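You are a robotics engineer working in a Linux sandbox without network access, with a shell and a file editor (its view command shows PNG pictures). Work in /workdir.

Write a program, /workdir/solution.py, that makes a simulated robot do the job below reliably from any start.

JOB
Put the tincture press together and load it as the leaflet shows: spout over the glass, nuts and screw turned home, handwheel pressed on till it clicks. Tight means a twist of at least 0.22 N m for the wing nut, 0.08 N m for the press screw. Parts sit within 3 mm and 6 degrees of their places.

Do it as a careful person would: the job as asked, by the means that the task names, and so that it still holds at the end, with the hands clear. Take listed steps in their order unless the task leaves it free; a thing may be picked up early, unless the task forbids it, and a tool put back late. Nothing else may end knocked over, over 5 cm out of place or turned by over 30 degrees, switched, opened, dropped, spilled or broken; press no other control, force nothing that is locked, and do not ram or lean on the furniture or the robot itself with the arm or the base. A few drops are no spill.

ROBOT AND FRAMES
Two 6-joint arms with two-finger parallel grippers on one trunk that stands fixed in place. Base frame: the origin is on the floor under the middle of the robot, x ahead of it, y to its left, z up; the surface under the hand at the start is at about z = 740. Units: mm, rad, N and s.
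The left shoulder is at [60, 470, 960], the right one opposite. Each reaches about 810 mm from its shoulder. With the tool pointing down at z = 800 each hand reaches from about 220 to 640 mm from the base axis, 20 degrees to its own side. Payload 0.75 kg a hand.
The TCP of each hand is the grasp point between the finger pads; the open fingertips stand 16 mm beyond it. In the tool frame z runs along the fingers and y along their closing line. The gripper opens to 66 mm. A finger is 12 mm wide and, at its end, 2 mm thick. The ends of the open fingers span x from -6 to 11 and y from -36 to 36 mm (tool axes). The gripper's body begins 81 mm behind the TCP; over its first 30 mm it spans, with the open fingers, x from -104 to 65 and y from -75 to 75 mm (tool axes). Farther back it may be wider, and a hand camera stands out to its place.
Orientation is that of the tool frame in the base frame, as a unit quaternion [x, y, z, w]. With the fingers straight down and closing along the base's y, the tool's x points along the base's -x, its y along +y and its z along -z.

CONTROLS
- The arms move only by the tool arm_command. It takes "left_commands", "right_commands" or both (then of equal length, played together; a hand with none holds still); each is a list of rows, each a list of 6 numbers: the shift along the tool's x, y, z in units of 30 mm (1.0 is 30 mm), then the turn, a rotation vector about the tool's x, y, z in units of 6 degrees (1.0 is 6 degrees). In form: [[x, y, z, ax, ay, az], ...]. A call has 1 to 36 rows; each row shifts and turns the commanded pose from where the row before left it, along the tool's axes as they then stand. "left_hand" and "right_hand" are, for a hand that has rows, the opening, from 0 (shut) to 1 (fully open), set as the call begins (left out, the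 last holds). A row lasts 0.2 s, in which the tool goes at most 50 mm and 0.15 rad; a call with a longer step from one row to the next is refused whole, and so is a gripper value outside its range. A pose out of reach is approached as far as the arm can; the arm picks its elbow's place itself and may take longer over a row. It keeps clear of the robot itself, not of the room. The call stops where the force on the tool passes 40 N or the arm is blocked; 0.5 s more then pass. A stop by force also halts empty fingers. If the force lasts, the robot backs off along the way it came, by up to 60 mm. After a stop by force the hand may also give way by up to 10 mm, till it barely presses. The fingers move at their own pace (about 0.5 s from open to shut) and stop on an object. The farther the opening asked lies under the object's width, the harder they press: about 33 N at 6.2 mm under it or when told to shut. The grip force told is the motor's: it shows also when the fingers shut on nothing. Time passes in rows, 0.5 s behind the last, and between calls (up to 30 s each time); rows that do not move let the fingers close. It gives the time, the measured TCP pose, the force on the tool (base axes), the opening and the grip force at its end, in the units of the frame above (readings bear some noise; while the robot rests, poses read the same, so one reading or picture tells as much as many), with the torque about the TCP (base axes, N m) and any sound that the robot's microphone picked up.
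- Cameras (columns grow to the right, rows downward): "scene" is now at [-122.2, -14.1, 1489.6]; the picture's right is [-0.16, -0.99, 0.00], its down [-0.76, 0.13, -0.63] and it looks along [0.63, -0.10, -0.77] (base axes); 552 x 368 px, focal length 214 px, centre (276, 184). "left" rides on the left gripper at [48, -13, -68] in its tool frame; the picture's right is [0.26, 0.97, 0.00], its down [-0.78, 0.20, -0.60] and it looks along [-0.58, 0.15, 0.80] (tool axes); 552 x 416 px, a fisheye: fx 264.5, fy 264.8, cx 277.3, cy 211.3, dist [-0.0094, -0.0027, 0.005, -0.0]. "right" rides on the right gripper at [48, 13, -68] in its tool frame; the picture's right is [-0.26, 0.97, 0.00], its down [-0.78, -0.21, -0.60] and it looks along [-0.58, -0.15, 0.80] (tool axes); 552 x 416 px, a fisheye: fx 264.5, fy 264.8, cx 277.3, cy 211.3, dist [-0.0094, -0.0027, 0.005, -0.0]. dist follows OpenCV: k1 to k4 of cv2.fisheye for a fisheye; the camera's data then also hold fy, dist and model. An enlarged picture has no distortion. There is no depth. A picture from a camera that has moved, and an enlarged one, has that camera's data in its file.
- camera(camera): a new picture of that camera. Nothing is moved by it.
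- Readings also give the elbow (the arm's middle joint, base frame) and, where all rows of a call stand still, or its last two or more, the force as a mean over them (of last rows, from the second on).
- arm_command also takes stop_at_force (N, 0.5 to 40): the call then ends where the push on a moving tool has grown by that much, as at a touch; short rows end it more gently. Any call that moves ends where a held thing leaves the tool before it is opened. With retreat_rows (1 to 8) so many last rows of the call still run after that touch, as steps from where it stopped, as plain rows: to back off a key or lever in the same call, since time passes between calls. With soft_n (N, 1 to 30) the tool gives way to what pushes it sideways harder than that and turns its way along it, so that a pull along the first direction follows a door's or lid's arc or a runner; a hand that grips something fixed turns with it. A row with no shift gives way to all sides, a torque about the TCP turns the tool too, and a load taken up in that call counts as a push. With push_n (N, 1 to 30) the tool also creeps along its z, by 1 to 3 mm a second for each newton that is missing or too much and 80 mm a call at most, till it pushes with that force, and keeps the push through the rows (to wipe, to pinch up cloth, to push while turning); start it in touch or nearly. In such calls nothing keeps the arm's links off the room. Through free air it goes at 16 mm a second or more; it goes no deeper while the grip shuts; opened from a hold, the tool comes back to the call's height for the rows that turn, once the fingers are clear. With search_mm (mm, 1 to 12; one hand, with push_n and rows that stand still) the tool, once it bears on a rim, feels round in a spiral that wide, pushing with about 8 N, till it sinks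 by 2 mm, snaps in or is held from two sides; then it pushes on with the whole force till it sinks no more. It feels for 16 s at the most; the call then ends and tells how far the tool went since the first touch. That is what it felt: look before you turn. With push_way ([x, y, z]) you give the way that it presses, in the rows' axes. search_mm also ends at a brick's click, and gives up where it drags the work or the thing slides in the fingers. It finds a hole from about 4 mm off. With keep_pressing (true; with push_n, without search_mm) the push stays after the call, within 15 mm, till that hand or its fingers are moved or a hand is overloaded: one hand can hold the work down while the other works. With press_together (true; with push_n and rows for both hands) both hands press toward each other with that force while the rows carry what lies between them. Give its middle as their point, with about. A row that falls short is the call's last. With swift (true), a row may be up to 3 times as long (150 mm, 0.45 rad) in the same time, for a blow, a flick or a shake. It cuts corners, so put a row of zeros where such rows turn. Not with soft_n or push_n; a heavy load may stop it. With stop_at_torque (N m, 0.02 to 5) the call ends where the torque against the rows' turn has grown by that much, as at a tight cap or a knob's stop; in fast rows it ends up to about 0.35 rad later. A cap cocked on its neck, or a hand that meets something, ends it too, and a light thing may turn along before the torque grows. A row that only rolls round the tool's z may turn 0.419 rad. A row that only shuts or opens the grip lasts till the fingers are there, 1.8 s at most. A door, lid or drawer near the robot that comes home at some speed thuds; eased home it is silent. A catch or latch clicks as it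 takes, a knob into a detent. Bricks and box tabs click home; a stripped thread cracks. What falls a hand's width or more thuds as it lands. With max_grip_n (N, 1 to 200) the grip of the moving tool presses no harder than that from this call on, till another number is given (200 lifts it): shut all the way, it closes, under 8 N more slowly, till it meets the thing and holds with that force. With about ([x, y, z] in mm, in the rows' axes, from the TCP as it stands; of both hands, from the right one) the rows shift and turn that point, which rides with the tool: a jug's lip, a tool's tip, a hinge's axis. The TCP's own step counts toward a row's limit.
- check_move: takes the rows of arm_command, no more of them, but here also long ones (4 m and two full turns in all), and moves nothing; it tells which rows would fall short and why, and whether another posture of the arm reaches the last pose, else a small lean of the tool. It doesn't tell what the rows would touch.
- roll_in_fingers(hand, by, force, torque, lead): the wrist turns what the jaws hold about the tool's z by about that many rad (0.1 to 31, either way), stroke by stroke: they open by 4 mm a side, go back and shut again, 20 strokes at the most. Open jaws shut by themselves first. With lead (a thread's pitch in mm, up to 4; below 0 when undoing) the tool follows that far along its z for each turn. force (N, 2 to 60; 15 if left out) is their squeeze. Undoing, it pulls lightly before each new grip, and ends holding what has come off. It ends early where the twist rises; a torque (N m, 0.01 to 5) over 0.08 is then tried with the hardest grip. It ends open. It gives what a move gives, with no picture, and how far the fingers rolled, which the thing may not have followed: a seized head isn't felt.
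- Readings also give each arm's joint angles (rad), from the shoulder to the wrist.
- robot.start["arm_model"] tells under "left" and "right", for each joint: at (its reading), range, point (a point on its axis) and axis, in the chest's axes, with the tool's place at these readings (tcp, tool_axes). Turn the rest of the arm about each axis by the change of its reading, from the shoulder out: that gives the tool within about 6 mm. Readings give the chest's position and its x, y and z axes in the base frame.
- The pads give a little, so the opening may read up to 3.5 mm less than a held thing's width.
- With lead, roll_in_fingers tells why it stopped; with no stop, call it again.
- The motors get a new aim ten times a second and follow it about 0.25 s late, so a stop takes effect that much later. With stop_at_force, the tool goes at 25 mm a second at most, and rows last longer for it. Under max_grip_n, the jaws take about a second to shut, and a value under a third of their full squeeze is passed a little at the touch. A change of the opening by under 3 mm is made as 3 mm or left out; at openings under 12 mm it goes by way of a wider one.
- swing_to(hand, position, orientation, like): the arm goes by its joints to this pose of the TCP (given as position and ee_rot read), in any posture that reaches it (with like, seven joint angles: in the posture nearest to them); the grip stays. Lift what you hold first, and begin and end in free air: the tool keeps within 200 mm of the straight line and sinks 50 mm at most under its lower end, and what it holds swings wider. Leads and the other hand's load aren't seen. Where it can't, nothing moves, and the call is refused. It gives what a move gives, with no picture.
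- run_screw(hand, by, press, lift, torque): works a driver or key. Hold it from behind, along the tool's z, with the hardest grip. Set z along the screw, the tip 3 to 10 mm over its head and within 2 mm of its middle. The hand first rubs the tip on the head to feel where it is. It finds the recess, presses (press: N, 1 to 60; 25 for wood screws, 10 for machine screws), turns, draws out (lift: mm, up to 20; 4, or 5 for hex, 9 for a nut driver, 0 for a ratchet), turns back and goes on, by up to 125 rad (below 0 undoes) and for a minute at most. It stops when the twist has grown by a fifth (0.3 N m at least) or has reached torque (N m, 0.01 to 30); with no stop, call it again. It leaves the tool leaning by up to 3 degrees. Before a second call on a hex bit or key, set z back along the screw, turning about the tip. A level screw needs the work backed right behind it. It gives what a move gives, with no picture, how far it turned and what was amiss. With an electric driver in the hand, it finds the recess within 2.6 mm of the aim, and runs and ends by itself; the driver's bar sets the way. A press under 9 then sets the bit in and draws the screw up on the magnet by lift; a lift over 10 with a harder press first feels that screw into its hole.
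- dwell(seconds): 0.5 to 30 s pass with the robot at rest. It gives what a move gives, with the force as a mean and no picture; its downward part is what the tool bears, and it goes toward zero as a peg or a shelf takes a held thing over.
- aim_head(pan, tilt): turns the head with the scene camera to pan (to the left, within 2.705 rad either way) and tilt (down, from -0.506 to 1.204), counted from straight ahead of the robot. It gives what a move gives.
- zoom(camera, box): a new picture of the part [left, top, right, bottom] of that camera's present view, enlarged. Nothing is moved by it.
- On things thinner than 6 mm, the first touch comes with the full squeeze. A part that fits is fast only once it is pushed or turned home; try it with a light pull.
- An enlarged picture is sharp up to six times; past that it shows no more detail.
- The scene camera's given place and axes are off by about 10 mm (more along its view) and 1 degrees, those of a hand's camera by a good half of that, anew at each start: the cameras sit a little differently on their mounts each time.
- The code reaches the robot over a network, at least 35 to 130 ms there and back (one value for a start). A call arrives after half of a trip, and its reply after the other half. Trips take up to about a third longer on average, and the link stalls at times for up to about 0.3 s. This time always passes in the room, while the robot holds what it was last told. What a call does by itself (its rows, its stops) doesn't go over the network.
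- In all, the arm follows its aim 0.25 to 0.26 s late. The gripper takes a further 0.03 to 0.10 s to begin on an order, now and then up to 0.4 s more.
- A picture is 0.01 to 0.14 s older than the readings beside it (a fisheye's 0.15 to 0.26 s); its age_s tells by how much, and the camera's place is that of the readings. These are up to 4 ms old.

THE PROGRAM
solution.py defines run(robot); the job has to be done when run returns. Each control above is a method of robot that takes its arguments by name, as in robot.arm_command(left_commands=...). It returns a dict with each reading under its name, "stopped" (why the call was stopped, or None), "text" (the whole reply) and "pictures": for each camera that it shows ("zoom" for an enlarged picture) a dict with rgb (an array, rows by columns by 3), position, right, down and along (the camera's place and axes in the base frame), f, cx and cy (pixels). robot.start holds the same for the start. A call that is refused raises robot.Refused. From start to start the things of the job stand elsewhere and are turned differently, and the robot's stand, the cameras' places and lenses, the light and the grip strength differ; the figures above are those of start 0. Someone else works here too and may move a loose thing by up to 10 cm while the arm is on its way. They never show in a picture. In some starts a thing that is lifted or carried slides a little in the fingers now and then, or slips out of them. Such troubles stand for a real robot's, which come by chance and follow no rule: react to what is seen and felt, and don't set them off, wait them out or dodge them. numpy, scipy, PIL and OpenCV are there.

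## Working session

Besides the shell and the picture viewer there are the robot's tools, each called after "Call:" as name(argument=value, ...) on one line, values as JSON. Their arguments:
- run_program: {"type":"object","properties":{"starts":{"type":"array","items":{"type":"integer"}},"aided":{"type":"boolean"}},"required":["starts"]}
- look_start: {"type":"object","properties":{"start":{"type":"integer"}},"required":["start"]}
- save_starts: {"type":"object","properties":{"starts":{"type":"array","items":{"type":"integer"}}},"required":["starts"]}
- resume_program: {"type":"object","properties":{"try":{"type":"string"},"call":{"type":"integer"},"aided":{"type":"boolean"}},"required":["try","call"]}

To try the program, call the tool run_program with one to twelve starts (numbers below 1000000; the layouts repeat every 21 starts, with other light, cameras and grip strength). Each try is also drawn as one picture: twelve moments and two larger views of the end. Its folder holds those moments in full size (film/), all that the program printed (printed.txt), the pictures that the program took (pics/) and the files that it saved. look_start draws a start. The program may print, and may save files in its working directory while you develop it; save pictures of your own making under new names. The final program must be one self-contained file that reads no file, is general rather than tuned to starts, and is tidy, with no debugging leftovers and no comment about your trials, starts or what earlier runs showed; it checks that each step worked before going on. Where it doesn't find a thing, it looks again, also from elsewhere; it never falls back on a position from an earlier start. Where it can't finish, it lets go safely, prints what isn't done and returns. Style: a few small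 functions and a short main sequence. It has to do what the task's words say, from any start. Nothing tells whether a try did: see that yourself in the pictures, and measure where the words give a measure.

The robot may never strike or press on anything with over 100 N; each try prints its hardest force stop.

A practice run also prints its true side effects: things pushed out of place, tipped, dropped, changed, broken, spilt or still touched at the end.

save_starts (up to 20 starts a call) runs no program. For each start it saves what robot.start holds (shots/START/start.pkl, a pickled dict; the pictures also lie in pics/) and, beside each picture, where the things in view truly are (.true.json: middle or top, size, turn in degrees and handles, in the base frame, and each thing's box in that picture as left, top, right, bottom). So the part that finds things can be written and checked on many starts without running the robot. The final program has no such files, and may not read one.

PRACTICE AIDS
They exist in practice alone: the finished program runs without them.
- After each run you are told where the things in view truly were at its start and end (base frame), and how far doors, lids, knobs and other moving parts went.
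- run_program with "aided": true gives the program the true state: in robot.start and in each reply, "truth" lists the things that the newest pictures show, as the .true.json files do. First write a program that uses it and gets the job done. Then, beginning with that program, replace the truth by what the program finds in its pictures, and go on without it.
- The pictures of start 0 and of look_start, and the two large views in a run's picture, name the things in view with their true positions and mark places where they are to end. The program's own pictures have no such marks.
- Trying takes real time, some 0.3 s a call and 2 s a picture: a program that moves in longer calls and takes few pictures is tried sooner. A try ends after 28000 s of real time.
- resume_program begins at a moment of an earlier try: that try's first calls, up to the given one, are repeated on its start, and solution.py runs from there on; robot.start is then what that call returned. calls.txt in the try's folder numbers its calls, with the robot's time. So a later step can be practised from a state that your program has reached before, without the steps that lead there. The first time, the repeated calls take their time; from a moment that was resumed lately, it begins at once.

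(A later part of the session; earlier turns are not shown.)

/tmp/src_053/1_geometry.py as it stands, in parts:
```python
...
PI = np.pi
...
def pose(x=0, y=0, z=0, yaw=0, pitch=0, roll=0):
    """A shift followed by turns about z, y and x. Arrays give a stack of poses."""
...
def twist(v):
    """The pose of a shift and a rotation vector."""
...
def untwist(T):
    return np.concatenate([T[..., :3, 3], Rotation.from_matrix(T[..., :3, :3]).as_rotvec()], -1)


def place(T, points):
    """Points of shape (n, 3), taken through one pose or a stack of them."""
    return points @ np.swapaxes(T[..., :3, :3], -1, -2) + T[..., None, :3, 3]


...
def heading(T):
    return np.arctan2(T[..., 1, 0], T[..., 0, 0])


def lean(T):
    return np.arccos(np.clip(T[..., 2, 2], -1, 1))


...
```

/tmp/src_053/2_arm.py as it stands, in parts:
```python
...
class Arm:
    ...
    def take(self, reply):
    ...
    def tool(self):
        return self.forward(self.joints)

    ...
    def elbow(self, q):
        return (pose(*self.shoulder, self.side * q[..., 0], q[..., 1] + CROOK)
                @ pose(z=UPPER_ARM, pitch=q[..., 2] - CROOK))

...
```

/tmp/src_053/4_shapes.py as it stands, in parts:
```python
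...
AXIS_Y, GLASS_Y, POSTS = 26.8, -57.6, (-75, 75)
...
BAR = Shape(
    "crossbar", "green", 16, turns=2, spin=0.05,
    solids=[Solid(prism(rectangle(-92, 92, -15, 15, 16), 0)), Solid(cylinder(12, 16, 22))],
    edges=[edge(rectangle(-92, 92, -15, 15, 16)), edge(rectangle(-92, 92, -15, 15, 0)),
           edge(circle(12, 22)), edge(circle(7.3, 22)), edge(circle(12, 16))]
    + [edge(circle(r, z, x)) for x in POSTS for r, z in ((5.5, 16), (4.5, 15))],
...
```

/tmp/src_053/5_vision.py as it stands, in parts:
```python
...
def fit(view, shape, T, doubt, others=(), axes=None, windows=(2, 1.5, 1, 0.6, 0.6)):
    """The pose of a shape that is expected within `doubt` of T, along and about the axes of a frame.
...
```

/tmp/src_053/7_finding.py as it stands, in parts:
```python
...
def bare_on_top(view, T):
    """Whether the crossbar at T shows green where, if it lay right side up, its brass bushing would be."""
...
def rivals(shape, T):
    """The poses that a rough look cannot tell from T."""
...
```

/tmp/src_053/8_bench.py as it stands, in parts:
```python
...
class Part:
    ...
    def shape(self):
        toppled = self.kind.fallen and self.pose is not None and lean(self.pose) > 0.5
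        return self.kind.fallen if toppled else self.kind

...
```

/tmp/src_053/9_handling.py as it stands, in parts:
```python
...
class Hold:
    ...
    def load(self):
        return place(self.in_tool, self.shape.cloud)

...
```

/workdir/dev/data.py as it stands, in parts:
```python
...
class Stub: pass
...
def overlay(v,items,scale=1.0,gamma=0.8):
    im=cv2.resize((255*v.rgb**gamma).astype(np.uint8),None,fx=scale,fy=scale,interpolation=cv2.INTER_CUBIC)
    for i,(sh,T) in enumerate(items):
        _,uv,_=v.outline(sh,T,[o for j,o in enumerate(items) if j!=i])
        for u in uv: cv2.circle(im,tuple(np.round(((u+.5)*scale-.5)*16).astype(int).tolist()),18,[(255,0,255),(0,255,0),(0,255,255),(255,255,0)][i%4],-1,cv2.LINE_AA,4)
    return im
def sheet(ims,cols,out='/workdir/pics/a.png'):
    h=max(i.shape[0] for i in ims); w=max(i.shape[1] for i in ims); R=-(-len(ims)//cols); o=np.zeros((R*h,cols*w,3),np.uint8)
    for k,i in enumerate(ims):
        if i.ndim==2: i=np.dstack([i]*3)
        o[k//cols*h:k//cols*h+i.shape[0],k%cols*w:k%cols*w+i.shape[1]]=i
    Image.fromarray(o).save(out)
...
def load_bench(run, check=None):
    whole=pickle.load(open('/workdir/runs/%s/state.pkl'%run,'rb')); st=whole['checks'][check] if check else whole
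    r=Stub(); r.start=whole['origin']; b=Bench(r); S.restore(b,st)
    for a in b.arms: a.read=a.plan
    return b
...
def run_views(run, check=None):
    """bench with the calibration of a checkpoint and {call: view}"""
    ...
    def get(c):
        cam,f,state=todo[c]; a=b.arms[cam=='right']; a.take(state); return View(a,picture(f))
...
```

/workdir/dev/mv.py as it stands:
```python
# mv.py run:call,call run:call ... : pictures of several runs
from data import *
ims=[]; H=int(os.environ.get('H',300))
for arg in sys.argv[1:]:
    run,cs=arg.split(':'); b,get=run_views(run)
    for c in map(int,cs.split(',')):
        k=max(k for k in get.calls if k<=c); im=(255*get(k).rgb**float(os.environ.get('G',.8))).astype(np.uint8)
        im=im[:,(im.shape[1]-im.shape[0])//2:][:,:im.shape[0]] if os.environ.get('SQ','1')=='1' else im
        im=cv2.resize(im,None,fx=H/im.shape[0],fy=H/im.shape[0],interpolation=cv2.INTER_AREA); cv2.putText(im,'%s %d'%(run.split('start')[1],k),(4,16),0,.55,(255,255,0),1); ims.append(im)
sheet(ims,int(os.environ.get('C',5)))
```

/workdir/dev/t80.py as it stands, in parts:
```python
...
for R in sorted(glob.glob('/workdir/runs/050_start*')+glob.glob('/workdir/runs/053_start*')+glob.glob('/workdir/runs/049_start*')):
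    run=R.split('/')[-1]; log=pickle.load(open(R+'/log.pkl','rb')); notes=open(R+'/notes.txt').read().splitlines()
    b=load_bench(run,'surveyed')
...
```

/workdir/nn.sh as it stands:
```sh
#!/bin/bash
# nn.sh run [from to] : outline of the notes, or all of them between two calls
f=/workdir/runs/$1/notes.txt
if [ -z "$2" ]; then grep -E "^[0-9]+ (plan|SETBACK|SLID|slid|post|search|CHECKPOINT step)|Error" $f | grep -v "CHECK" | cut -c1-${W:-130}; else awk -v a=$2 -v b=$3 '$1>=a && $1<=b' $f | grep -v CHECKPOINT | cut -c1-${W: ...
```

```bash
cd /workdir/dev; sed -i "s/notes=open(R+'\/notes.txt').read().splitlines()/notes=[l for l in open(R+'\/notes.txt').read().splitlines() if re.match(r'\\\\d+ \\\\S',l)]/" t80.py; python3 t80.py | cut -c1-190
```

```text
FAIL 0.1 254 131 r tips [5.4 6.4] gaps [34.1, 0.0, 0.0]  [-0.2 -0.7  0.1 -0.   0.   0.3] [1.2 0.6 3.6] True 132 SETBACK the wing nut is not in the hand as it 
FAIL 0.1 284 129 r tips [6. 7.] gaps [35.5, 0.0, 0.0]  [ 0.8  1.9 -0.3 -0.1  0.1 -0.1] [-2.4 -0.5  2.1] True 130 SETBACK the wing nut is not in the hand as it 
FAIL 0.1 286 152 r tips [8.8 9.8] gaps [39.1, 26.3, 26.3]  [ 1.6 -0.9 -0.5  0.4 -0.1  0.2] [1.7 1.7 1.9] True 153 SETBACK the wing nut is not in the hand as it 
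FAIL 0.1 290 141 r tips [5.7 6.7] gaps [33.0, 0.0, 0.0]  [ 1.2  0.9  1.  -0.   0.1 -0.4] [-0.8 -1.1  2.1] True 142 SETBACK the wing nut is not in the hand as it 
FAIL 0.2 245 94 r tips [6.6 4.6] gaps [37.9, 37.9]  [-0.2 -0.9 -1.   0.   0.  -0.3] [-2.1 -2.1  3. ] True 96 hand wing nut 0.85 gap 37.9 [  2.5  -1.8  -0.4 
FAIL 0.3 260 199 r tips [7.7 4.7] gaps [35.3, 2.7, 0.0]  [ 1.4 -0.6 -0.5  0.2  0.2  0.4] [ 0.1 -0.6  1.6] True 200 SETBACK the wing nut is not in the hand as it 
FAIL 0.3 283 154 r tips [6.8 9.9] gaps [33.0, 0.0, 0.0]  [ 1.5 -1.6  1.   0.2  0.3  0. ] [-1.2 -1.6  1.3] True 155 SETBACK the wing nut is not in the hand as it 
FAIL 0.3 290 158 r tips [4.7 7.7] gaps [37.0, 7.9, 0.0]  [ 1.3 -0.6  0.7  0.2  0.1 -0.5] [-0.2  0.1  1.9] True 159 SETBACK the wing nut is not in the hand as it 
FAIL 0.35 279 216 r tips [7.8 4.3] gaps [38.5, 10.8, 0.0]  [-0.5  1.4 -0.2 -0.3 -0.1 -0.1] [-0.8 -2.5  3.2] False 217 SETBACK the wing nut is not in the hand as it 
FAIL 0.35 279 232 r tips [4.6 8.1] gaps [38.5, 16.5, 0.0]  [ 0.6 -0.9  0.2  0.2  0.   0.1] [-0.3 -2.1  1.4] False 233 SETBACK the wing nut is not in the hand as it 
FAIL 0.45 245 170 l tips [ 3.9 -0.5] gaps [38.4, 17.0, 0.0]  [ 1.  -0.5  0.2  0.1  0.1  0.3] [-1.9  5.8  2.6] True 171 SETBACK the wing nut is not in the hand as it 
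FAIL 0.45 248 183 l tips [4.5 0.1] gaps [38.4, 17.3, 0.0]  [-0.2  2.6 -0.9 -0.6  0.   0.1] [-1.4  3.2  6. ] True 184 SETBACK the wing nut is not in the hand as it 
FAIL 0.45 265 203 r tips [ 3.4 -0.9] gaps [38.5, 38.5]  [ 1.9  2.9  1.  -0.5  0.4 -0.1] [-9.8 -9.2  4.8] False 205 hand wing nut 0.78 gap 38.5 [-1.2  3.3  0.6 17
FAIL 0.45 284 162 r tips [5.2 0.8] gaps [37.7, 4.1, 0.0]  [-0.3  3.3 -0.7 -0.6  0.2  0.2] [-4.  -0.3  4.7] True 163 SETBACK the wing nut is not in the hand as it 
FAIL 0.65 246 171 r tips [2.6 8.8] gaps [39.4, 23.5, 0.0]  [-0.1 -0.3  0.9  0.  -0.   0.3] [-2.4 -3.9  3.7] False 172 SETBACK the wing nut is not in the hand as it 
FAIL 0.65 259 198 r tips [6.5 0.4] gaps [38.2, 38.2]  [-0.6  0.6 -0.8 -0.1 -0.  -0. ] [-1.6 -4.8  3.5] False 200 hand wing nut 0.80 gap 38.2 [  3.1   3.1   1.3
FAIL 0.65 276 104 r tips [7.2 1. ] gaps [38.4, 38.4]  [ 0.  -1.2 -0.8  0.2 -0.3  0.2] [-3.8 -4.2  3. ] True 106 hand wing nut 0.69 gap 38.4 [  2.1  -2.7   0.6
FAIL 0.65 283 171 r tips [7.8 1.7] gaps [38.5, 20.0, 0.2]  [-1.3 -0.9  0.1  0.1  0.2 -0.2] [-5.7 -7.6  2.9] True 172 SETBACK the wing nut is not in the hand as it 
ok   0.1 232 103 r tips [4.1 5.1] gaps [39.6, 39.6]  [-0.9  0.7  1.  -0.1  0.1  0.4] [ 0.4 -0.4  1.8] True 
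ok   0.1 245 206 r tips [3.3 4.4] gaps [39.6, 39.6]  [ 1.2  0.3 -2.2 -0.1  0.3  0.4] [-0.1 -2.6  4.9] False 
ok   0.1 248 225 r tips [5.8 6.9] gaps [39.4, 39.4]  [ 1.9  1.2  1.  -0.1  0.2 -0.2] [-2.8 -1.4  3.3] True 
ok   0.1 249 191 l tips [6.1 7.1] gaps [39.6, 39.6]  [-0.2  0.1  0.1  0.1  0.3  0.3] [1.  0.7 2.5] True 
ok   0.1 250 113 r tips [5.4 6.4] gaps [39.4, 39.4]  [-0.  -1.   0.2  0.2 -0.1 -0.2] [0.2 0.1 3. ] True 
ok   0.1 256 180 l tips [7.8 8.8] gaps [39.4, 39.4]  [-0.8 -0.4 -0.3 -0.2 -0.1 -0.1] [0.6 0.5 2.8] False 
ok   0.1 261 226 r tips [5.7 6.7] gaps [39.4, 39.4]  [-0.2  0.6  0.5 -0.1 -0.4 -0.2] [0.  0.2 1.8] True 
ok   0.1 272 147 r tips [6.9 5.9] gaps [39.7, 39.5]  [ 0.7 -0.3  0.2 -0.1 -0.  -0. ] [ 2.  -0.7  2.2] False 
ok   0.1 274 105 r tips [2.3 3.3] gaps [39.5, 39.5]  [-0.9  1.5  0.6  0.1 -0.1 -0.2] [1.5 0.2 2.6] True 
ok   0.1 288 200 r tips [6.2 7.3] gaps [39.6, 39.6]  [-0.9 -0.4 -0.   0.2  0.1 -0.3] [0.7 0.6 2.1] True 
ok   0.2 246 152 r tips [4.1 2.1] gaps [39.8, 39.8]  [-0.1  1.  -1.4 -0.3  0.2 -0.2] [ 0.3 -0.1  3.6] True 
ok   0.2 254 114 r tips [2.2 0.1] gaps [39.6, 39.6]  [-1.2 -0.  -0.2 -0.3 -0.1  0.1] [ 0.4 -0.4  5.7] True 
ok   0.2 257 189 r tips [1.3 3.4] gaps [39.5, 39.5]  [ 2.5 -1.7  0.4  0.   0.5 -0.1] [-2.3  1.5  3. ] True 
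ok   0.2 260 177 l tips [-0.9  1.1] gaps [37.6, 37.6]  [ 0.6 -0.5 -0.5  0.1 -0.3  0.1] [ 2.1 -0.2  5.5] True 
ok   0.2 264 117 r tips [3.5 1.4] gaps [39.4, 39.4]  [ 0.2 -0.8  0.5  0.3 -0.2 -0.3] [ 0.4 -1.1  5.5] True 
ok   0.2 276 172 r tips [0.9 2.9] gaps [37.6, 37.6]  [-0.4  0.2 -1.2 -0.2  0.1 -0.5] [-0.4 -3.8  7.4] True 
ok   0.2 287 132 r tips [5.7 3.7] gaps [39.8, 39.8]  [-2.  -1.1  0.7 -0.1 -0.3 -0.5] [-5.7 -5.2  1.6] True 
ok   0.2 290 122 r tips [3.2 1.3] gaps [39.6, 39.6]  [ 0.1  0.7 -1.2 -0.   0.2  0. ] [1.2 0.7 2.3] True 
ok   0.3 241 151 r tips [6.7 9.7] gaps [39.1, 39.1]  [-1.  -0.4  1.   0.   0.2  0.5] [-2.  -2.9  3.1] True 
ok   0.3 249 209 r tips [6.4 9.4] gaps [39.3, 39.3]  [-0.5  0.7 -0.6 -0.1 -0.1 -0.1] [ 2.1 -1.   2.5] True 
ok   0.3 250 95 r tips [9.3 6.2] gaps [39.6, 39.6]  [-1.4 -0.5 -1.7  0.  -0.3 -0.3] [ 1.7 -1.5  2.4] True 
ok   0.3 259 179 l tips [6.8 9.8] gaps [39.6, 39.6]  [-0.9  0.3 -1.3  0.2  0.  -0.2] [-0.2  1.2  3. ] True 
ok   0.3 265 168 r tips [ 8.2 11.2] gaps [39.6, 39.6]  [ 1.5  1.   0.2  0.2  0.1 -0.1] [-5.8 -8.8  1.7] True 
ok   0.3 268 158 r tips [2.1 5.2] gaps [38.3, 38.3]  [-1.7 -1.9  2.8  0.5  0.2  0.4] [-4.6 -4.6  2.5] False 
ok   0.3 284 95 r tips [4.  7.1] gaps [39.6, 39.6]  [ 0.6  0.9  1.4 -0.1  0.1  0.1] [-0.3 -0.9  3.2] True 
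ok   0.35 237 187 r tips [5.7 2.1] gaps [39.6, 39.6]  [-0.6  0.5  1.7 -0.4 -0.2 -0.1] [-0.2 -1.2  2.4] False 
ok   0.45 232 147 l tips [5.9 1.5] gaps [38.4, 38.4]  [ 1.9  1.1  0.1 -0.1  0.2  0.2] [-2.4  8.8  4.2] True 
ok   0.45 234 102 r tips [4.7 0.2] gaps [39.6, 39.6]  [-0.4  0.7  0.4 -0.5 -0.2 -0. ] [-3.1 -4.7  2.4] True 
ok   0.45 241 133 r tips [5.4 1. ] gaps [39.8, 39.8]  [ 0.3 -2.1 -0.4  0.6  0.1 -0.2] [-2.1 -4.5  5.5] True 
ok   0.45 252 124 l tips [1.  5.4] gaps [38.3, 38.3]  [-1.2  0.3 -0.2  0.  -0.3 -0.4] [-4.9  5.5  4.6] True 
ok   0.45 254 166 l tips [0.7 5.1] gaps [38.7, 38.7]  [-0.2 -1.1 -0.   0.1  0.1 -0.3] [-3.9  5.3  2. ] False 
ok   0.45 256 162 l tips [2.2 6.6] gaps [38.6, 38.6]  [-1.3  1.6  0.  -0.2 -0.  -0.4] [-0.4  2.7  4.3] True 
ok   0.45 260 251 r tips [4.8 0.4] gaps [38.4, 38.4]  [-0.8  0.8 -0.3 -0.  -0.2  0.2] [-4.3 -0.5  3.9] True 
ok   0.45 264 134 r tips [2.8 7.3] gaps [39.4, 39.4]  [ 2.  -0.4  1.1  0.2  0.4 -0.3] [-2.8 -1.1  2.5] True 
ok   0.45 279 333 r tips [4.8 0.4] gaps [38.5, 38.5]  [ 0.1  3.7  0.7 -0.9  0.1  0.4] [-3.7 -3.5  5.6] True 
ok   0.45 286 208 r tips [4.4 0. ] gaps [39.4, 39.4]  [ 0.4 -1.   0.4 -0.2  0.2 -0.3] [-3.  -3.4  4.1] False 
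ok   0.65 234 141 r tips [ 6.1 -0. ] gaps [38.5, 38.5]  [-0.7  1.2 -0.2  0.   0.1 -0.2] [-3.9 -3.2  3.4] True 
ok   0.65 237 167 l tips [1.7 7.9] gaps [38.4, 38.4]  [ 0.2 -1.3  0.2 -0.2  0.2  0.1] [-2.7  6.8  2.5] True 
ok   0.65 237 205 r tips [1.8 8. ] gaps [38.2, 38.2]  [ 0.5  1.7  1.3  0.2 -0.1 -0.1] [-4.1 -2.3  2.7] True 
ok   0.65 242 98 r tips [2.5 8.6] gaps [39.5, 39.5]  [-0.4  0.2 -1.4  0.3 -0.2 -0.5] [-5.1 -3.8  2.8] True 
ok   0.65 242 115 r tips [1.7 7.9] gaps [38.6, 38.6]  [ 0.   0.8  0.4  0.4  0.1 -0.3] [-7.8 -1.1  2.8] True 
ok   0.65 245 131 r tips [8.2 2.1] gaps [38.6, 38.6]  [ 1.4  0.7 -1.2 -0.2  0.2 -0.2] [-1.1 -4.9  4.4] True 
ok   0.65 245 227 l tips [ 6.1 -0.1] gaps [38.6, 38.6]  [-0.1 -0.2 -0.2 -0.  -0.2  0.1] [-5.5  6.1  5.5] True 
ok   0.65 252 143 r tips [7.2 1. ] gaps [39.1, 39.1]  [-0.6 -0.3  0.1  0.1  0.1 -0.1] [-3.  -5.2  2.4] True 
ok   0.65 261 267 r tips [ 5.8 -0.4] gaps [38.6, 38.6]  [-0.7 -1.  -0.1 -0.2 -0.1 -0.2] [-7.4 -6.8  4.7] True 
ok   0.65 272 247 r tips [3.2 9.3] gaps [38.7, 38.7]  [ 0.7 -0.1 -1.1  0.  -0.3  0.2] [-7.1 -3.1  2.5] True 
ok   0.65 274 143 r tips [7.8 1.6] gaps [38.7, 38.7]  [-1.9  0.7 -2.6 -0.1 -0.3 -0.1] [-5.3 -7.2  7.9] False 
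ok   0.65 279 196 l tips [ 6.2 -0. ] gaps [38.5, 38.5]  [ 0.3  0.8 -1.3  0.1  0.   0.4] [-2.6  3.8  3.2] True 
ok   0.65 279 315 r tips [ 4.1 10.2] gaps [38.7, 38.7]  [-0.6  0.4 -1.6 -0.  -0.2 -0.2] [-2.1 -3.5  2.4] False 
ok   0.65 283 194 r tips [7.4 1.3] gaps [38.5, 38.5]  [-0.4 -1.  -0.3  0.2  0.3  0.3] [-7.7 -7.3  2.4] True 
ok   0.65 283 212 r tips [7.8 1.6] gaps [39.0, 39.0]  [-0.4  1.4 -0.3 -0.3  0.   0.1] [-1.1 -2.3  2.7] True 
ok   0.65 286 174 r tips [2.1 8.2] gaps [38.5, 38.5]  [ 0.2 -0.2  0.7  0.2 -0.2 -0.2] [-6.8 -6.2  4.9] True 
ok   0.65 287 111 l tips [2.9 9.1] gaps [38.3, 38.3]  [ 0.3  0.9 -0.4 -0.1  0.2  0.1] [-3.8  5.3  3.7] True 
ok   0.65 288 218 r tips [3.1 9.2] gaps [38.2, 38.2]  [-0.6  0.4 -0.6  0.1 -0.1 -0.1] [-3.2 -3.3  3.2] True 
ok   0.65 290 197 l tips [ 6.  -0.2] gaps [38.6, 38.6]  [-0.6 -1.4 -0.1  0.5 -0.   0. ] [-4.9  7.1  4. ] True 
ok   0.73 272 166 r tips [1.6 8.5] gaps [47.4, 39.7, 39.7]  [ 2.6  1.  -2.9  0.1  0.4  0.1] [-5.  -8.3  9.5] True 
ok   0.85 256 198 l tips [8.8 1.1] gaps [38.9, 38.9]  [-1.4 -0.7  0.2 -0.1 -0.1  0. ] [-5.8  6.6  5. ] True 
ok   0.85 257 206 r tips [8.1 0.4] gaps [39.7, 39.7]  [-0.3  0.8 -0.5 -0.1  0.3  0.1] [-3.6 -4.4  5.4] True 
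ok   0.85 268 199 r tips [ 7.3 -0.4] gaps [38.6, 38.6]  [ 0.4  0.1  0.3 -0.1  0.  -0.1] [-7.  -4.9  3.1] False 
```

```bash
cd /workdir; W=150 ./nn.sh 053_start286 66 135; echo; W=150 ./nn.sh 053_start286 300 375
```

```text
69 measure holder right 0.85 [-0.9 -0.8 -2.7 -0.2  0.1  4.7] 
69 measure holder right 0.84 [-0.1 -0.  -0.4 -0.1  0.1  0. ] 
71 measure press screw right 0.83 [-0.5  0.3 -2.9  0.3  0.2 94.7] [82.8 82.6 69.7 69.2 67.5]
71 measure press screw right 0.82 [-0.1  0.4 -0.7  0.3  0.1 -0.1] 
73 measure handwheel right 0.72 [-1.4  0.2 -0.1  0.1  0.   2.9] 
73 measure handwheel right 0.72 [-0.   0.   0.   0.1  0.  -0. ] 
75 measure plate right 0.92 [-1.7  1.4 -2.3 -0.   0.1  0. ] 
75 measure plate right 0.93 [-0.  -0.  -0.5 -0.   0.  -0. ] 
78 measure crossbar left 0.80 [ 0.5 -3.7 -0.5 -0.1 -0.2 -2.8] [80.4 59.7 54.8]
78 measure crossbar left 0.79 [-0.  -0.  -0.  -0.1 -0.3  0. ] 
78 slide 310 ('r', '104+15', [-172.0, -42.0]) [366.3  84.8] turn -46 short -6
78 plan draw left [641.7 120.6] [643.  240.6] turn 0.25 cost 102 later 21 now inf
81 measure crossbar left 0.81 [ 0.3 -0.2 -0.  -0.3  0.2  0.1] 
84 measure crossbar left 0.80 [-0.  -0.3 -0.5 -0.5 -0.2  0.2] 
85 at [-3.4  0.6 -4.4  0.2 -0.   0.1] [-5.1  2.6  4.5]
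86 SETBACK the fingers have missed the crossbar's bushing 
91 slide 310 ('r', '104+15', [-172.0, -42.0]) [366.3  84.8] turn -46 short -6
91 plan draw left [642.2 120.8] [642.7 240.8] turn 0.50 cost 106 later 17 now inf
94 measure crossbar left 0.77 [-0.1 -0.3  0.  -0.1  0.3 -0.1] 
98 measure crossbar left 0.74 [ 0.4 -0.2  0.1 -0.2 -0.1  0.1] 
99 at [-3.4  0.7 -4.9 -0.1 -0.3 -0.3] [-11.1   5.7   5.5]
100 SETBACK the fingers have missed the crossbar's bushing 
105 slide 310 ('r', '104+15', [-172.0, -42.0]) [366.3  84.8] turn -46 short -6
105 plan draw left [642.7 121.1] [642.9 166.1] turn 0.50 cost 151 later 69 now inf
108 measure crossbar left 0.88 [ 0.4 -0.   1.3  0.2 -0.2 -0.3] 
112 measure crossbar left 0.70 [ 0.2  0.1 -0.6  0.1  0.   0.1] 
113 at [-1.9 -0.5 -0.6  0.1 -0.6  0.3] [-10.8   7.7   3.2]
119 measure crossbar left 0.68 [-0.7  2.8  1.1  0.  -0.5  5.4] 
119 plan crossbar left [640.8 164.1] goal [514. 362. 740.] cost 31+7+2 tilt 0.40
123 measure crossbar left 0.71 [-0.7  0.4 -0.2  0.7 -0.4  0.1] 
128 measure crossbar left 0.78 [-0.   0.1 -0.6  0.3  0.3  0.1] 
129 at [ 2.5 -0.  -1.2  0.   0.2  0.1] [-6.5  3.3  3.5]
132 hand crossbar 0.83 gap 29.7 [-1.5 -0.2  0.4 -0.1  0.6 -0.3]
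134 hand crossbar 0.70 gap 29.7 [-1.7 -0.3  0.4 -0.2  0.8 -0. ]

300 measure base left 0.71 [-0.4  0.9 -0.   0.2  0.2  0.3] 
300 off [-0.1  2.5 12.1  0.5 -0.7 -0.6]
302 hand glass 0.86 gap 40.7 [ 1.   0.1 -1.   0.1  0.9 -0.2]
303 measure base left 0.72 [-0.3  0.   0.   0.   0.   0.4] 
303 off [ 0.8  0.6 -0.2  0.3 -0.1 -0.5]
304 depth -2.5 [-0.5  0.9 -0.4] [ 1.6 -1.2  7.4]
308 measure base left 0.91 [-0.   0.1 -0.1  0.1  0.  -0.3] 
309 measure glass left 0.78 [-0.4  0.3  0.9  0.3 -0.3 -0. ] 
309 SITS glass [0.9 0.5 0.2 0. ] 0.5
309 SITS glass [0.9 0.5 0.2 0. ] 0.5
309 SITS pan [433.7  51.1   0.4 110.3] -55.1
309 plan pan left [615.4 430.7] goal [388.9  60.7 796. ] cost 11+7+0 tilt 0.40
312 measure pan left 0.93 [ 0.2  1.  -0.1  0.2  0.2 -0.2] 
316 measure pan left 0.88 [ 0.2  0.1 -0.4  0.1  0.1 -0.4] 
317 at [-2.9 -0.2  1.3  0.2 -0.5  0.2] [-4.   1.9  3.2]
320 hand pan 0.96 gap 2.9 [-0.7  0.1 -1.7 -0.7  0.3 -0.9]
323 hand pan 0.91 gap 2.9 [-0.9 -0.2 -2.1 -1.3  0.3 -0.8]
324 measure base left 0.87 [ 0.7 -0.   0.1 -0.3 -0.  -0. ] 
324 off [ 0.3 -1.1 12.  -0.6 -0.3 -0.4]
328 hand pan 0.91 gap 2.9 [-0.7 -0.3 -2.6 -1.8  0.2 -0.9]
329 measure base left 0.84 [ 0.  -0.2  0.1 -0.1  0.  -0. ] 
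329 off [-0.2  0.4  1.  -0.1 -0.  -0.1]
330 depth -1.9 [ 1.2 -0.4 -0.6] [ 2.5 -1.2  4.2]
334 measure base left 0.84 [-0.3 -0.2 -0.8 -0.1 -0.  -0.2] 
335 measure pan left 0.90 [ 0.8 -0.6  1.3 -0.1 -0.2  6.8] 
335 SITS pan [0.4 0.8 0.1 6.9] 0.8
337 measure base left 0.90 [ 0.4 -0.3  0.2  0.1 -0.3  0. ] 
338 measure pan left 0.90 [-0.1  0.   0.  -0.   0.   0.3] 
338 measure pan left 0.91 [-0. -0.  0. -0.  0.  0.] 
338 SITS pan [0.4 0.8 0.1 7.2] 0.8
338 SETBACK the pan did not go into its place 
343 SITS pan [0.4 0.8 0.1 7.2] 0.8
346 measure base right 0.82 [ 0.1 -2.1  2.5 -0.4 -0.4 -0.1] 
347 measure pan right 0.95 [ 0.3  0.3 -0.  -0.1  0.   0.2] 
347 measure pan right 0.95 [-0.  -0.  -0.  -0.1  0.   0.1] 
347 SITS pan [0.7 0.8 0.2 7.5] 0.8
347 plan pan right [387.7  61.8] goal [387.4  62.3 797.8] cost 8+10+0 tilt 0.60
350 measure pan right 0.74 [ 0.1  1.4 -1.9  0.5  0.4 -1. ] 
353 measure pan right 0.71 [ 0.4 -0.5  0.2  0.1  0.   0.2] 
354 at [ 0.3 -0.5  0.5 -0.1 -0.2  0.4] [0.7 1.8 1.4]
357 hand pan 0.67 gap 3.2 [ 0.4  0.2  0.4  0.   0.5 -1.1]
359 hand pan 0.63 gap 3.2 [-0.1  0.1 -0.1  0.1  0.1 -1.5]
360 measure base right 0.71 [-0.2  1.2  0.4  0.1  0.1 -0.1] 
360 off [-0.9  0.2 12.5 -0.2  0.3  0.7]
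362 hand pan 0.64 gap 3.2 [-0.5 -0.2 -0.7  0.1 -0.2 -1.9]
363 measure base right 0.56 [1.7 0.4 0.  0.  0.2 0.3] 
363 off [-2.  -0.1 -0.8  0.1  0.2 -0.3]
366 hand pan 0.60 gap 3.2 [-0.6 -0.3 -0.8  0.1 -0.3 -2. ]
367 measure base right 0.61 [-0.3  0.4  0.  -0.   0.1  0. ] 
367 off [-0.1 -0.9  0.1 -0.   0.   0.1]
368 depth -2.5 [-1.4  1.5 -1. ] [0.4 2.2 2.8]
372 measure base right 0.78 [-2.3 -0.2 -1.4  0.5 -0.1 -0.4] 
373 measure pan right 0.71 [ 1.2  1.5  1.1  0.  -0.1 -0.5] 
373 SITS pan [1.8 0.1 0.1 0.3] 0.1
373 SITS pan [1.8 0.1 0.1 0.3] 0.1
373 SITS disc [222.   54.8   0.6   0. ] -58.8
373 plan disc left [321.8 273.3] goal [388.6  61.8 801.2] cost 6+16+0 tilt 0.01
```

```bash
cd /workdir; W=150 ./nn.sh 053_start288 128 198; echo ...; W=150 ./nn.sh 053_start288 476 540; echo; W=150 ./nn.sh 053_start272 118 142; echo;  W=150 ./nn.sh 053_start290 255 280
```

```text
134 measure glass left 0.81 [-0.6 -0.2  1.3 -0.4  0.2 -0. ] 
134 plan sleeve right [391.3  -5.4] goal [ 296. -294.  740.] cost 0+0+1 tilt 0.00
138 measure sleeve right 0.98 [-1.   0.4  0.4  0.1  0.  -0. ] 
140 measure sleeve right 0.96 [ 0.4  0.1  0.  -0.  -0.1  0. ] 
141 at [-0.3 -1.5  1.9  0.  -0.1  0. ] [-1.2  0.   2.3]
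144 hand sleeve 0.81 gap 2.2 [-0.9 -0.9 -2.2 -0.6  0.1  0.1]
146 hand sleeve 0.76 gap 2.2 [-1.2 -1.  -0.1  0.2  1.2 -0. ]
152 measure sleeve right 0.91 [-1.4  2.6 -1.5  0.1 -0.3  0. ] 
152 plan crossbar right [ 420.5 -232.3] goal [ 530. -312.  740.] cost 9+0+0 tilt 0.01
155 measure crossbar right 0.28 [ 4.  13.4 -1.6  0.1 -0.4 -0.3] 
155 SETBACK the crossbar is not where it was 
162 measure crossbar right 0.74 [ -13.9   12.7   18.4 -179.6    0.2    0.2] [26.9 26.5 21.1]
162 measure crossbar right 0.74 [ 0.1  0.   0.5 -0.   0.  -0. ] 
162 slide 189 ('r', '51+17', [-310.0, -125.0]) [ 337.4 -138.8] turn 93 short -34
162 plan crossbar right [ 433.1 -246.3]  [ 442.6 -242.9  832. ] cost 27+17+49 tilt 0.80
166 measure crossbar right 0.61 [-1.4 -0.9  3.8  0.1  0.1  0.2] 
170 measure crossbar right 0.64 [-0.   0.1  0.4  0.2  0.1 -0.1] 
171 at [-1.  -0.6 -0.7  0.  -0.1 -0.2] [-9.2 -3.9  6. ]
174 hand crossbar 0.61 gap 29.6 [-0.4 -0.2  0.7  1.8 -0.8 -2. ]
176 hand crossbar 0.73 gap 29.6 [-1.  -0.6  1.   3.4  5.5 -2. ]
183 measure crossbar right 0.69 [-0.1 -2.1 19.1 -0.  -0.2 -1. ] 
183 plan crossbar right [ 458.5 -252.1] goal [ 400. -464.  740.] cost 15+10+5 tilt 0.77
185 measure crossbar right 0.20 [ 4.3 -4.4 -0.5  1.4  0.1  4. ] 
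185 SETBACK the crossbar is not where it was 
192 measure crossbar right 0.63 [ 0.2  4.2 -0.4  0.1  0.  -3. ] 
192 measure crossbar right 0.63 [ 0.1 -0.   0.  -0.   0.  -0. ] 
192 slide 170 ('r', '50+9', [-298.0, -15.0]) [ 345. -114.] turn -78 short -34
192 plan wing nut right [ 297.5 -156.3] goal [ 514.  -324.   744.4] cost 10+29+10 tilt 0.10
195 measure wing nut right 0.89 [ 0.1 -1.5 -0.6 -0.4  0.   0.4] 
198 measure wing nut right 0.91 [ 0.1  0.   0.1 -0.4  0.   0.2] 
...
479 measure base right 0.86 [ 0.1 -0.4  0.2  0.  -0.   0. ] 
480 measure plate right 0.79 [ 0.5  0.5  1.  -0.5  0.1 -0. ] 
480 SITS plate [ 1.5 -0.5  0.6  0. ] -0.5
480 SITS plate [ 1.5 -0.5  0.6  0. ] -0.5
480 SITS crossbar [158.6  78.7  89.6  63.3] -82.7
480 plan crossbar right [ 459.8 -248.1] goal [ 352.3 -146.5  915.1] cost 25+12+0 tilt 0.77
483 measure crossbar right 0.20 [-0.6  0.  -0.3  1.2 -0.1  0.5] 
483 SETBACK the crossbar is not where it was 
490 measure crossbar right 0.24 [-0.1 -3.1 -8.9  2.9  0.1  2.3] 
496 measure crossbar right 0.70 [-1.1  0.5 -0.9 -0.  -0.  -2.8] [69.6 28.6 27.8]
496 measure crossbar right 0.70 [-0. -0. -0. -0. -0. -0.] 
496 SITS crossbar [238.6 171.    0.2  32.5] -175.0
496 plan wing nut right [ 569.6 -255.1] goal [ 394.  -458.   741.7] cost 21+2+6 tilt 0.20
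499 measure wing nut right 0.67 [ 1.   1.7  0.3 -0.2  0.   1.5] 
501 measure wing nut right 0.73 [-0.2 -0.1 -0.5 -0.1  0.2 -0.7] 
502 at [ 0.7  0.3 -0.3  0.   0.3 -0.3] [-4.5 -3.2  2.6]
505 hand wing nut 0.78 gap 38.8 [ 0.  -0.4 -0.9 -0.7  0.7  0.3]
507 hand wing nut 0.76 gap 38.8 [ 0.6 -0.4  1.4 -0.9 -1.5 -0.4]
513 measure wing nut right 0.72 [ -0.2   0.4  -2.6 -11.9  -0.2   0.9] [71.8 70.1 70.1 66.5 63. ]
513 plan crossbar right [ 542.9 -288.8] goal [ 352.3 -146.5  915.1] cost 30+0+0 tilt 0.00
515 measure crossbar right 0.78 [-0.5  0.9 -0.1 -0.  -0.1 -0. ] 
517 measure crossbar right 0.76 [-0.  -0.1 -0.3 -0.3 -0.1 -0. ] 
518 at [-2.4 -0.7 -0.1  0.  -0.2 -0.4] [0.8 1.4 2.4]
521 hand crossbar 0.77 gap 29.6 [ 1.2 -0.7 -0.2  0.6 -0.3  0.1]
523 hand crossbar 0.61 gap 29.6 [ 1.1 -0.9 -0.   0.7  0.   0.5]
524 measure base right 0.90 [-0.1  1.3 -0.6  0.   0.  -0.1] 
524 off [ 0.6 -1.6 10.6  0.3 -0.2  0.4]
526 hand crossbar 0.61 gap 29.6 [ 0.8 -1.2  0.6  0.5 -0.3  0.3]
527 measure base right 0.95 [ 0.1 -0.3  0.  -0.   0.   0.1] 
527 off [ 0.1 -0.6  0.5  0.1 -0.5  0. ]
528 depth 27.5 [ 0.9  0.2 33. ] [ 1.4  0.1 10.5]
529 search [-0.3 -0.6 26.9] [ 0.3 -0.8 -2.4] : [-1.3, -0.6, -5.8]
530 depth 15.9 [ 0.   1.2 24. ] [-1.  -2.8 12.9]
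531 search [-0.2  2.7 10.9] [-2.1 -0.5 -1.1] : [-0.4, 1.8, -13.5]
532 depth -0.1 [ 0.7 -0.6  1.8] [-0.4  0.6  2.4]
536 measure base right 0.81 [-0.4  0.  -0.2 -0.  -0.1  0. ] 
537 measure crossbar right 0.72 [ 0.5  1.5 -2.1 -0.2 -0.3  0.4] 
537 SITS crossbar [ 0.1 -0.3  0.3  0.2] -0.3
537 SITS crossbar [ 0.1 -0.3  0.3  0.2] -0.3
537 SITS wing nut [289.6 186.4   0.2   0. ] -190.4
537 plan wing nut right [ 514.4 -326.9] goal [ 279.1 -159.9  938.7] cost 9+1+0 tilt 0.01
539 measure wing nut right 0.73 [ 3.1  1.5  0.  -0.3  0.  -6.2] 

123 measure crossbar right 0.76 [ 1.6  1.8 -0.8  0.7 -0.3  7.1] 
123 plan crossbar right [ 616.  -215.8] goal [ 598. -236.  740.] cost 7+8+6 tilt 0.60
126 measure crossbar right 0.88 [ 0.4  0.1  0.   0.1 -0.1  0. ] 
130 measure crossbar right 0.82 [ 0.6 -0.3 -0.3  0.1 -0.   0.1] 
131 at [-0.4  0.8  1.2  0.   0.3 -0.1] [-10.4  -3.6   3.2]
133 SETBACK the crossbar is not in the hand as it should be 
140 measure crossbar right 0.63 [-0.2  0.5  0.9 -0.4  0.1 -0.7] [63.4 45.4 38. ]
140 measure crossbar right 0.63 [-0.   0.1 -0.   0.  -0.  -0. ] 
140 slide 146 ('r', '57+18', [-231.0, -122.0]) [ 341.9 -110.1] turn 79 short -30
140 plan wing nut right [ 406.3 -234.9]  [ 389.4 -177.6  748.5] cost 12+9+68 tilt 0.10

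256 sight [83.  79.9 86.6 87.9 81.5 89.2]
256 plan crossbar right [ 555.1 -174.2] goal [492. -32. 740.] cost 5+10+32 tilt 0.40
259 measure crossbar right 0.93 [ 1.6 -1.9 -0.8 -0.2  0.6  0. ] 
264 measure crossbar right 0.88 [-0.1  0.3  0.1 -0.1  0.1 -0. ] 
265 at [-0.7 -2.6 -0.6  0.3  0.1  0. ] [0.9 0.6 1.8]
267 SETBACK the crossbar is not in the hand as it should be 
274 measure crossbar right 0.72 [ 0.5 -5.9  1.4  0.7 -0.6 -0.5] [72.3 27.1 14.9]
274 measure crossbar right 0.72 [ 0.1 -0.   0.3 -0.  -0.2 -0. ] 
```

```bash
cd /workdir/dev; cat > t81.py <<'E'
from data import *
for run,calls in (('053_start286',(83,85,86,97,99,100,111,113,114,115,129)),):
    log=pickle.load(open('/workdir/runs/%s/log.pkl'%run,'rb')); b=load_bench(run,'surveyed')
    tops=place(b.base.pose,np.array([[x,AXIS_Y,207] for x in POSTS]))
    for i in calls:
        n,kw,o=log[i]
        if n!='arm_command': continue
        a=b.arms['right_commands' in kw]; a.take(o)
        print(i,'q',a.read,'fore',place(inv(a.elbow(a.joints)),tops).round().tolist(),'hand',place(inv(a.tool),tops).round().tolist(),'tool',a.tool[:3,3].round(),'tilt %.2f'%(PI-lean(a.tool)),a.gap,a.force,a.stopped)
E
python3 t81.py; python3 mv.py 053_start288:152,155,162,176,183,185,192,483,490,496
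```

```text
83 q [ 0.53  1.1   0.74  0.14  0.78 -0.36] fore [[31.0, -8.0, 249.0], [17.0, -149.0, 297.0]] hand [[54.0, -24.0, -212.0], [-24.0, -145.0, -170.0]] tool [640. 121. 788.] tilt 0.51 40.0 [ 2.7 -1.4  2.3] None
85 q [ 0.53  1.12  0.74  0.14  0.76 -0.36] fore [[23.0, -8.0, 246.0], [9.0, -149.0, 295.0]] hand [[50.0, -24.0, -220.0], [-29.0, -145.0, -179.0]] tool [641. 122. 779.] tilt 0.51 40.0 [-5.1  2.6  4.5] None
86 q [ 0.53  1.12  0.74  0.13  0.75 -0.36] fore [[23.0, -8.0, 246.0], [9.0, -149.0, 295.0]] hand [[50.0, -24.0, -220.0], [-29.0, -145.0, -179.0]] tool [643. 122. 780.] tilt 0.51 0.0 [ 0.9 -1.   3. ] None
97 q [ 0.53  1.09  0.76  0.14  0.75 -0.35] fore [[29.0, -8.0, 250.0], [15.0, -149.0, 298.0]] hand [[52.0, -24.0, -213.0], [-26.0, -145.0, -172.0]] tool [641. 122. 787.] tilt 0.51 40.0 [ 3.2 -1.6  1.5] None
99 q [ 0.53  1.1   0.77  0.14  0.73 -0.36] fore [[23.0, -8.0, 249.0], [8.0, -149.0, 297.0]] hand [[48.0, -23.0, -220.0], [-30.0, -145.0, -179.0]] tool [641. 122. 780.] tilt 0.52 40.0 [-11.1   5.7   5.5] None
100 q [ 0.53  1.1   0.76  0.14  0.72 -0.36] fore [[23.0, -8.0, 249.0], [9.0, -149.0, 297.0]] hand [[48.0, -23.0, -220.0], [-29.0, -145.0, -179.0]] tool [644. 122. 782.] tilt 0.53 0.0 [ 5.6 -2.9  3.5] None
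111 q [ 0.61  1.07  0.83 -0.28  0.73 -2.67] fore [[25.0, 39.0, 254.0], [5.0, -97.0, 313.0]] hand [[-37.0, -53.0, -209.0], [-22.0, 96.0, -203.0]] tool [633. 124. 783.] tilt 0.52 40.0 [-2.9  1.9  2.1] None
113 q [ 0.61  1.1   0.81 -0.28  0.73 -2.67] fore [[16.0, 39.0, 250.0], [-4.0, -97.0, 309.0]] hand [[-33.0, -54.0, -218.0], [-17.0, 96.0, -213.0]] tool [633. 125. 771.] tilt 0.50 40.0 [-10.8   7.7   3.2] None
114 q [ 0.61  1.1   0.81 -0.28  0.72 -2.66] fore [[17.0, 39.0, 250.0], [-4.0, -97.0, 309.0]] hand [[-33.0, -54.0, -219.0], [-18.0, 95.0, -212.0]] tool [634. 123. 772.] tilt 0.52 21.8 [-10.2   7.2   2.5] None
115 q [ 0.63  1.11  0.79 -0.51  0.9  -2.06] fore [[17.0, 48.0, 247.0], [-4.0, -87.0, 308.0]] hand [[-2.0, -74.0, -201.0], [-50.0, 65.0, -230.0]] tool [631. 161. 772.] tilt 0.52 21.8 [-10.9   8.7   1.6] None
129 q [0.44 1.14 0.73 0.21 0.9  2.49] fore [[15.0, -51.0, 241.0], [4.0, -196.0, 278.0]] hand [[-21.0, 76.0, -212.0], [80.0, 179.0, -170.0]] tool [638. 168. 760.] tilt 0.40 53.6 [-6.5  3.3  3.5] None
```

View /workdir/pics/a.png

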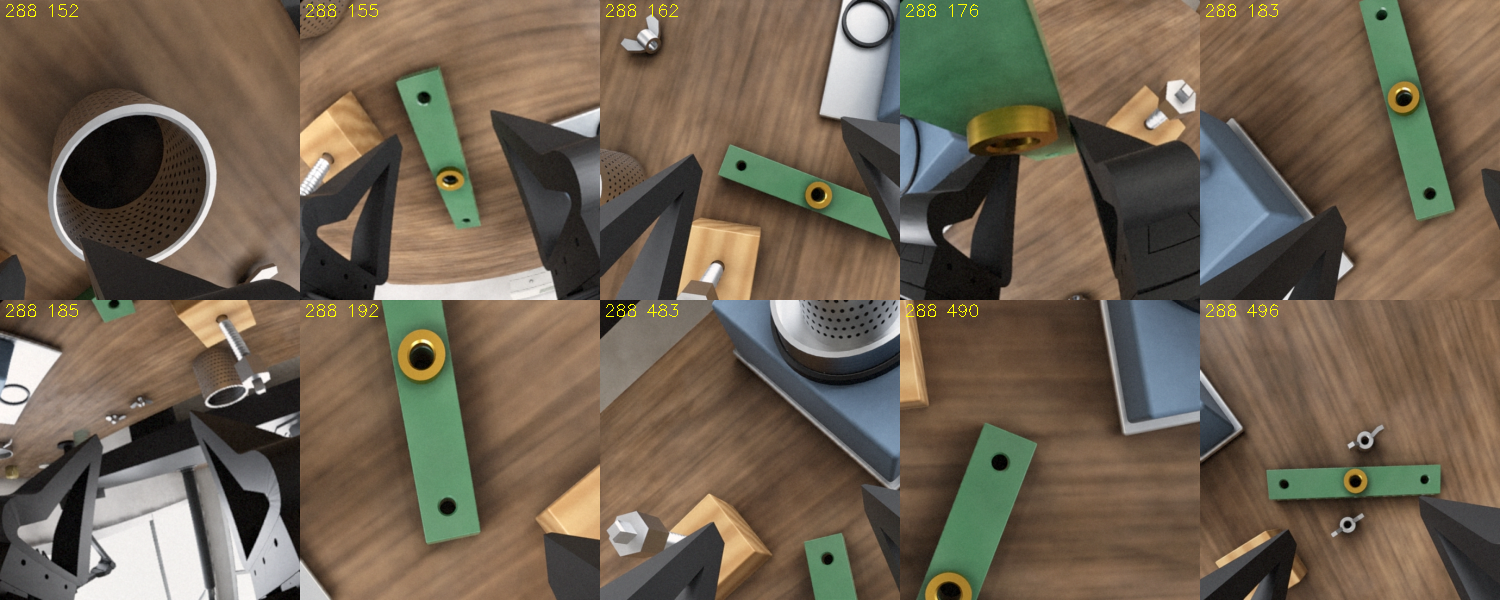

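```bash
cd /workdir/dev; cat > t82.py <<'E'
from data import *
run='053_start288'; b,get=run_views(run,'surveyed'); bar=b.bar; print(bar.pose[:3,3],heading(bar.pose)); ims=[]
T0=bar.pose
v=get(162); T=T0@twist(np.array([-13.9,12.7,18.4,-179.6,.2,.2])/DEG); print(bare_on_top(v,T)); ims.append(overlay(v,[(BAR,T)],1.0))
for s in rivals(BAR,T0):
    F,sp=fit(v,BAR,s,[7,7,3,.008,.008,max(.06,.2*(lean(s)>.5))]); print(sp,untwist(inv(T0)@F)*DEG,bare_on_top(v,F))
for c in (166,176,183,192):
    v=get(c); print(c,v.pose[:3,3],v.pose[:3,2],v.size); ims.append((255*v.rgb**.8).astype(np.uint8))
ims=[cv2.resize(i,None,fx=400/i.shape[0],fy=400/i.shape[0]) for i in ims]
sheet(ims,3)
E
python3 t82.py
```

```text
[ 420.47 -232.32  739.96] 3.0487114444470045
True
0.22794117647058823 [10.77 12.63  0.71  0.37  0.17 -0.21] True
0.74 [ -13.93   12.68   18.45 -179.65    0.18    0.2 ] True
0.21875 [-1.49 14.84 14.85 90.39 -0.11 -0.07] False
0.40476190476190477 [  -4.93   11.27   15.59   -0.37 -126.74 -127.77] True
166 [ 524.31 -273.93  815.89] [-0.96  0.24 -0.14] [552 552]
176 [ 416.74 -250.24  951.92] [ 0.2   0.07 -0.98] [552 416]
183 [ 427.7  -252.74  972.5 ] [ 0.12  0.08 -0.99] [552 552]
192 [ 440.52 -239.6  1055.21] [-0.08  0.16 -0.98] [552 552]
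```

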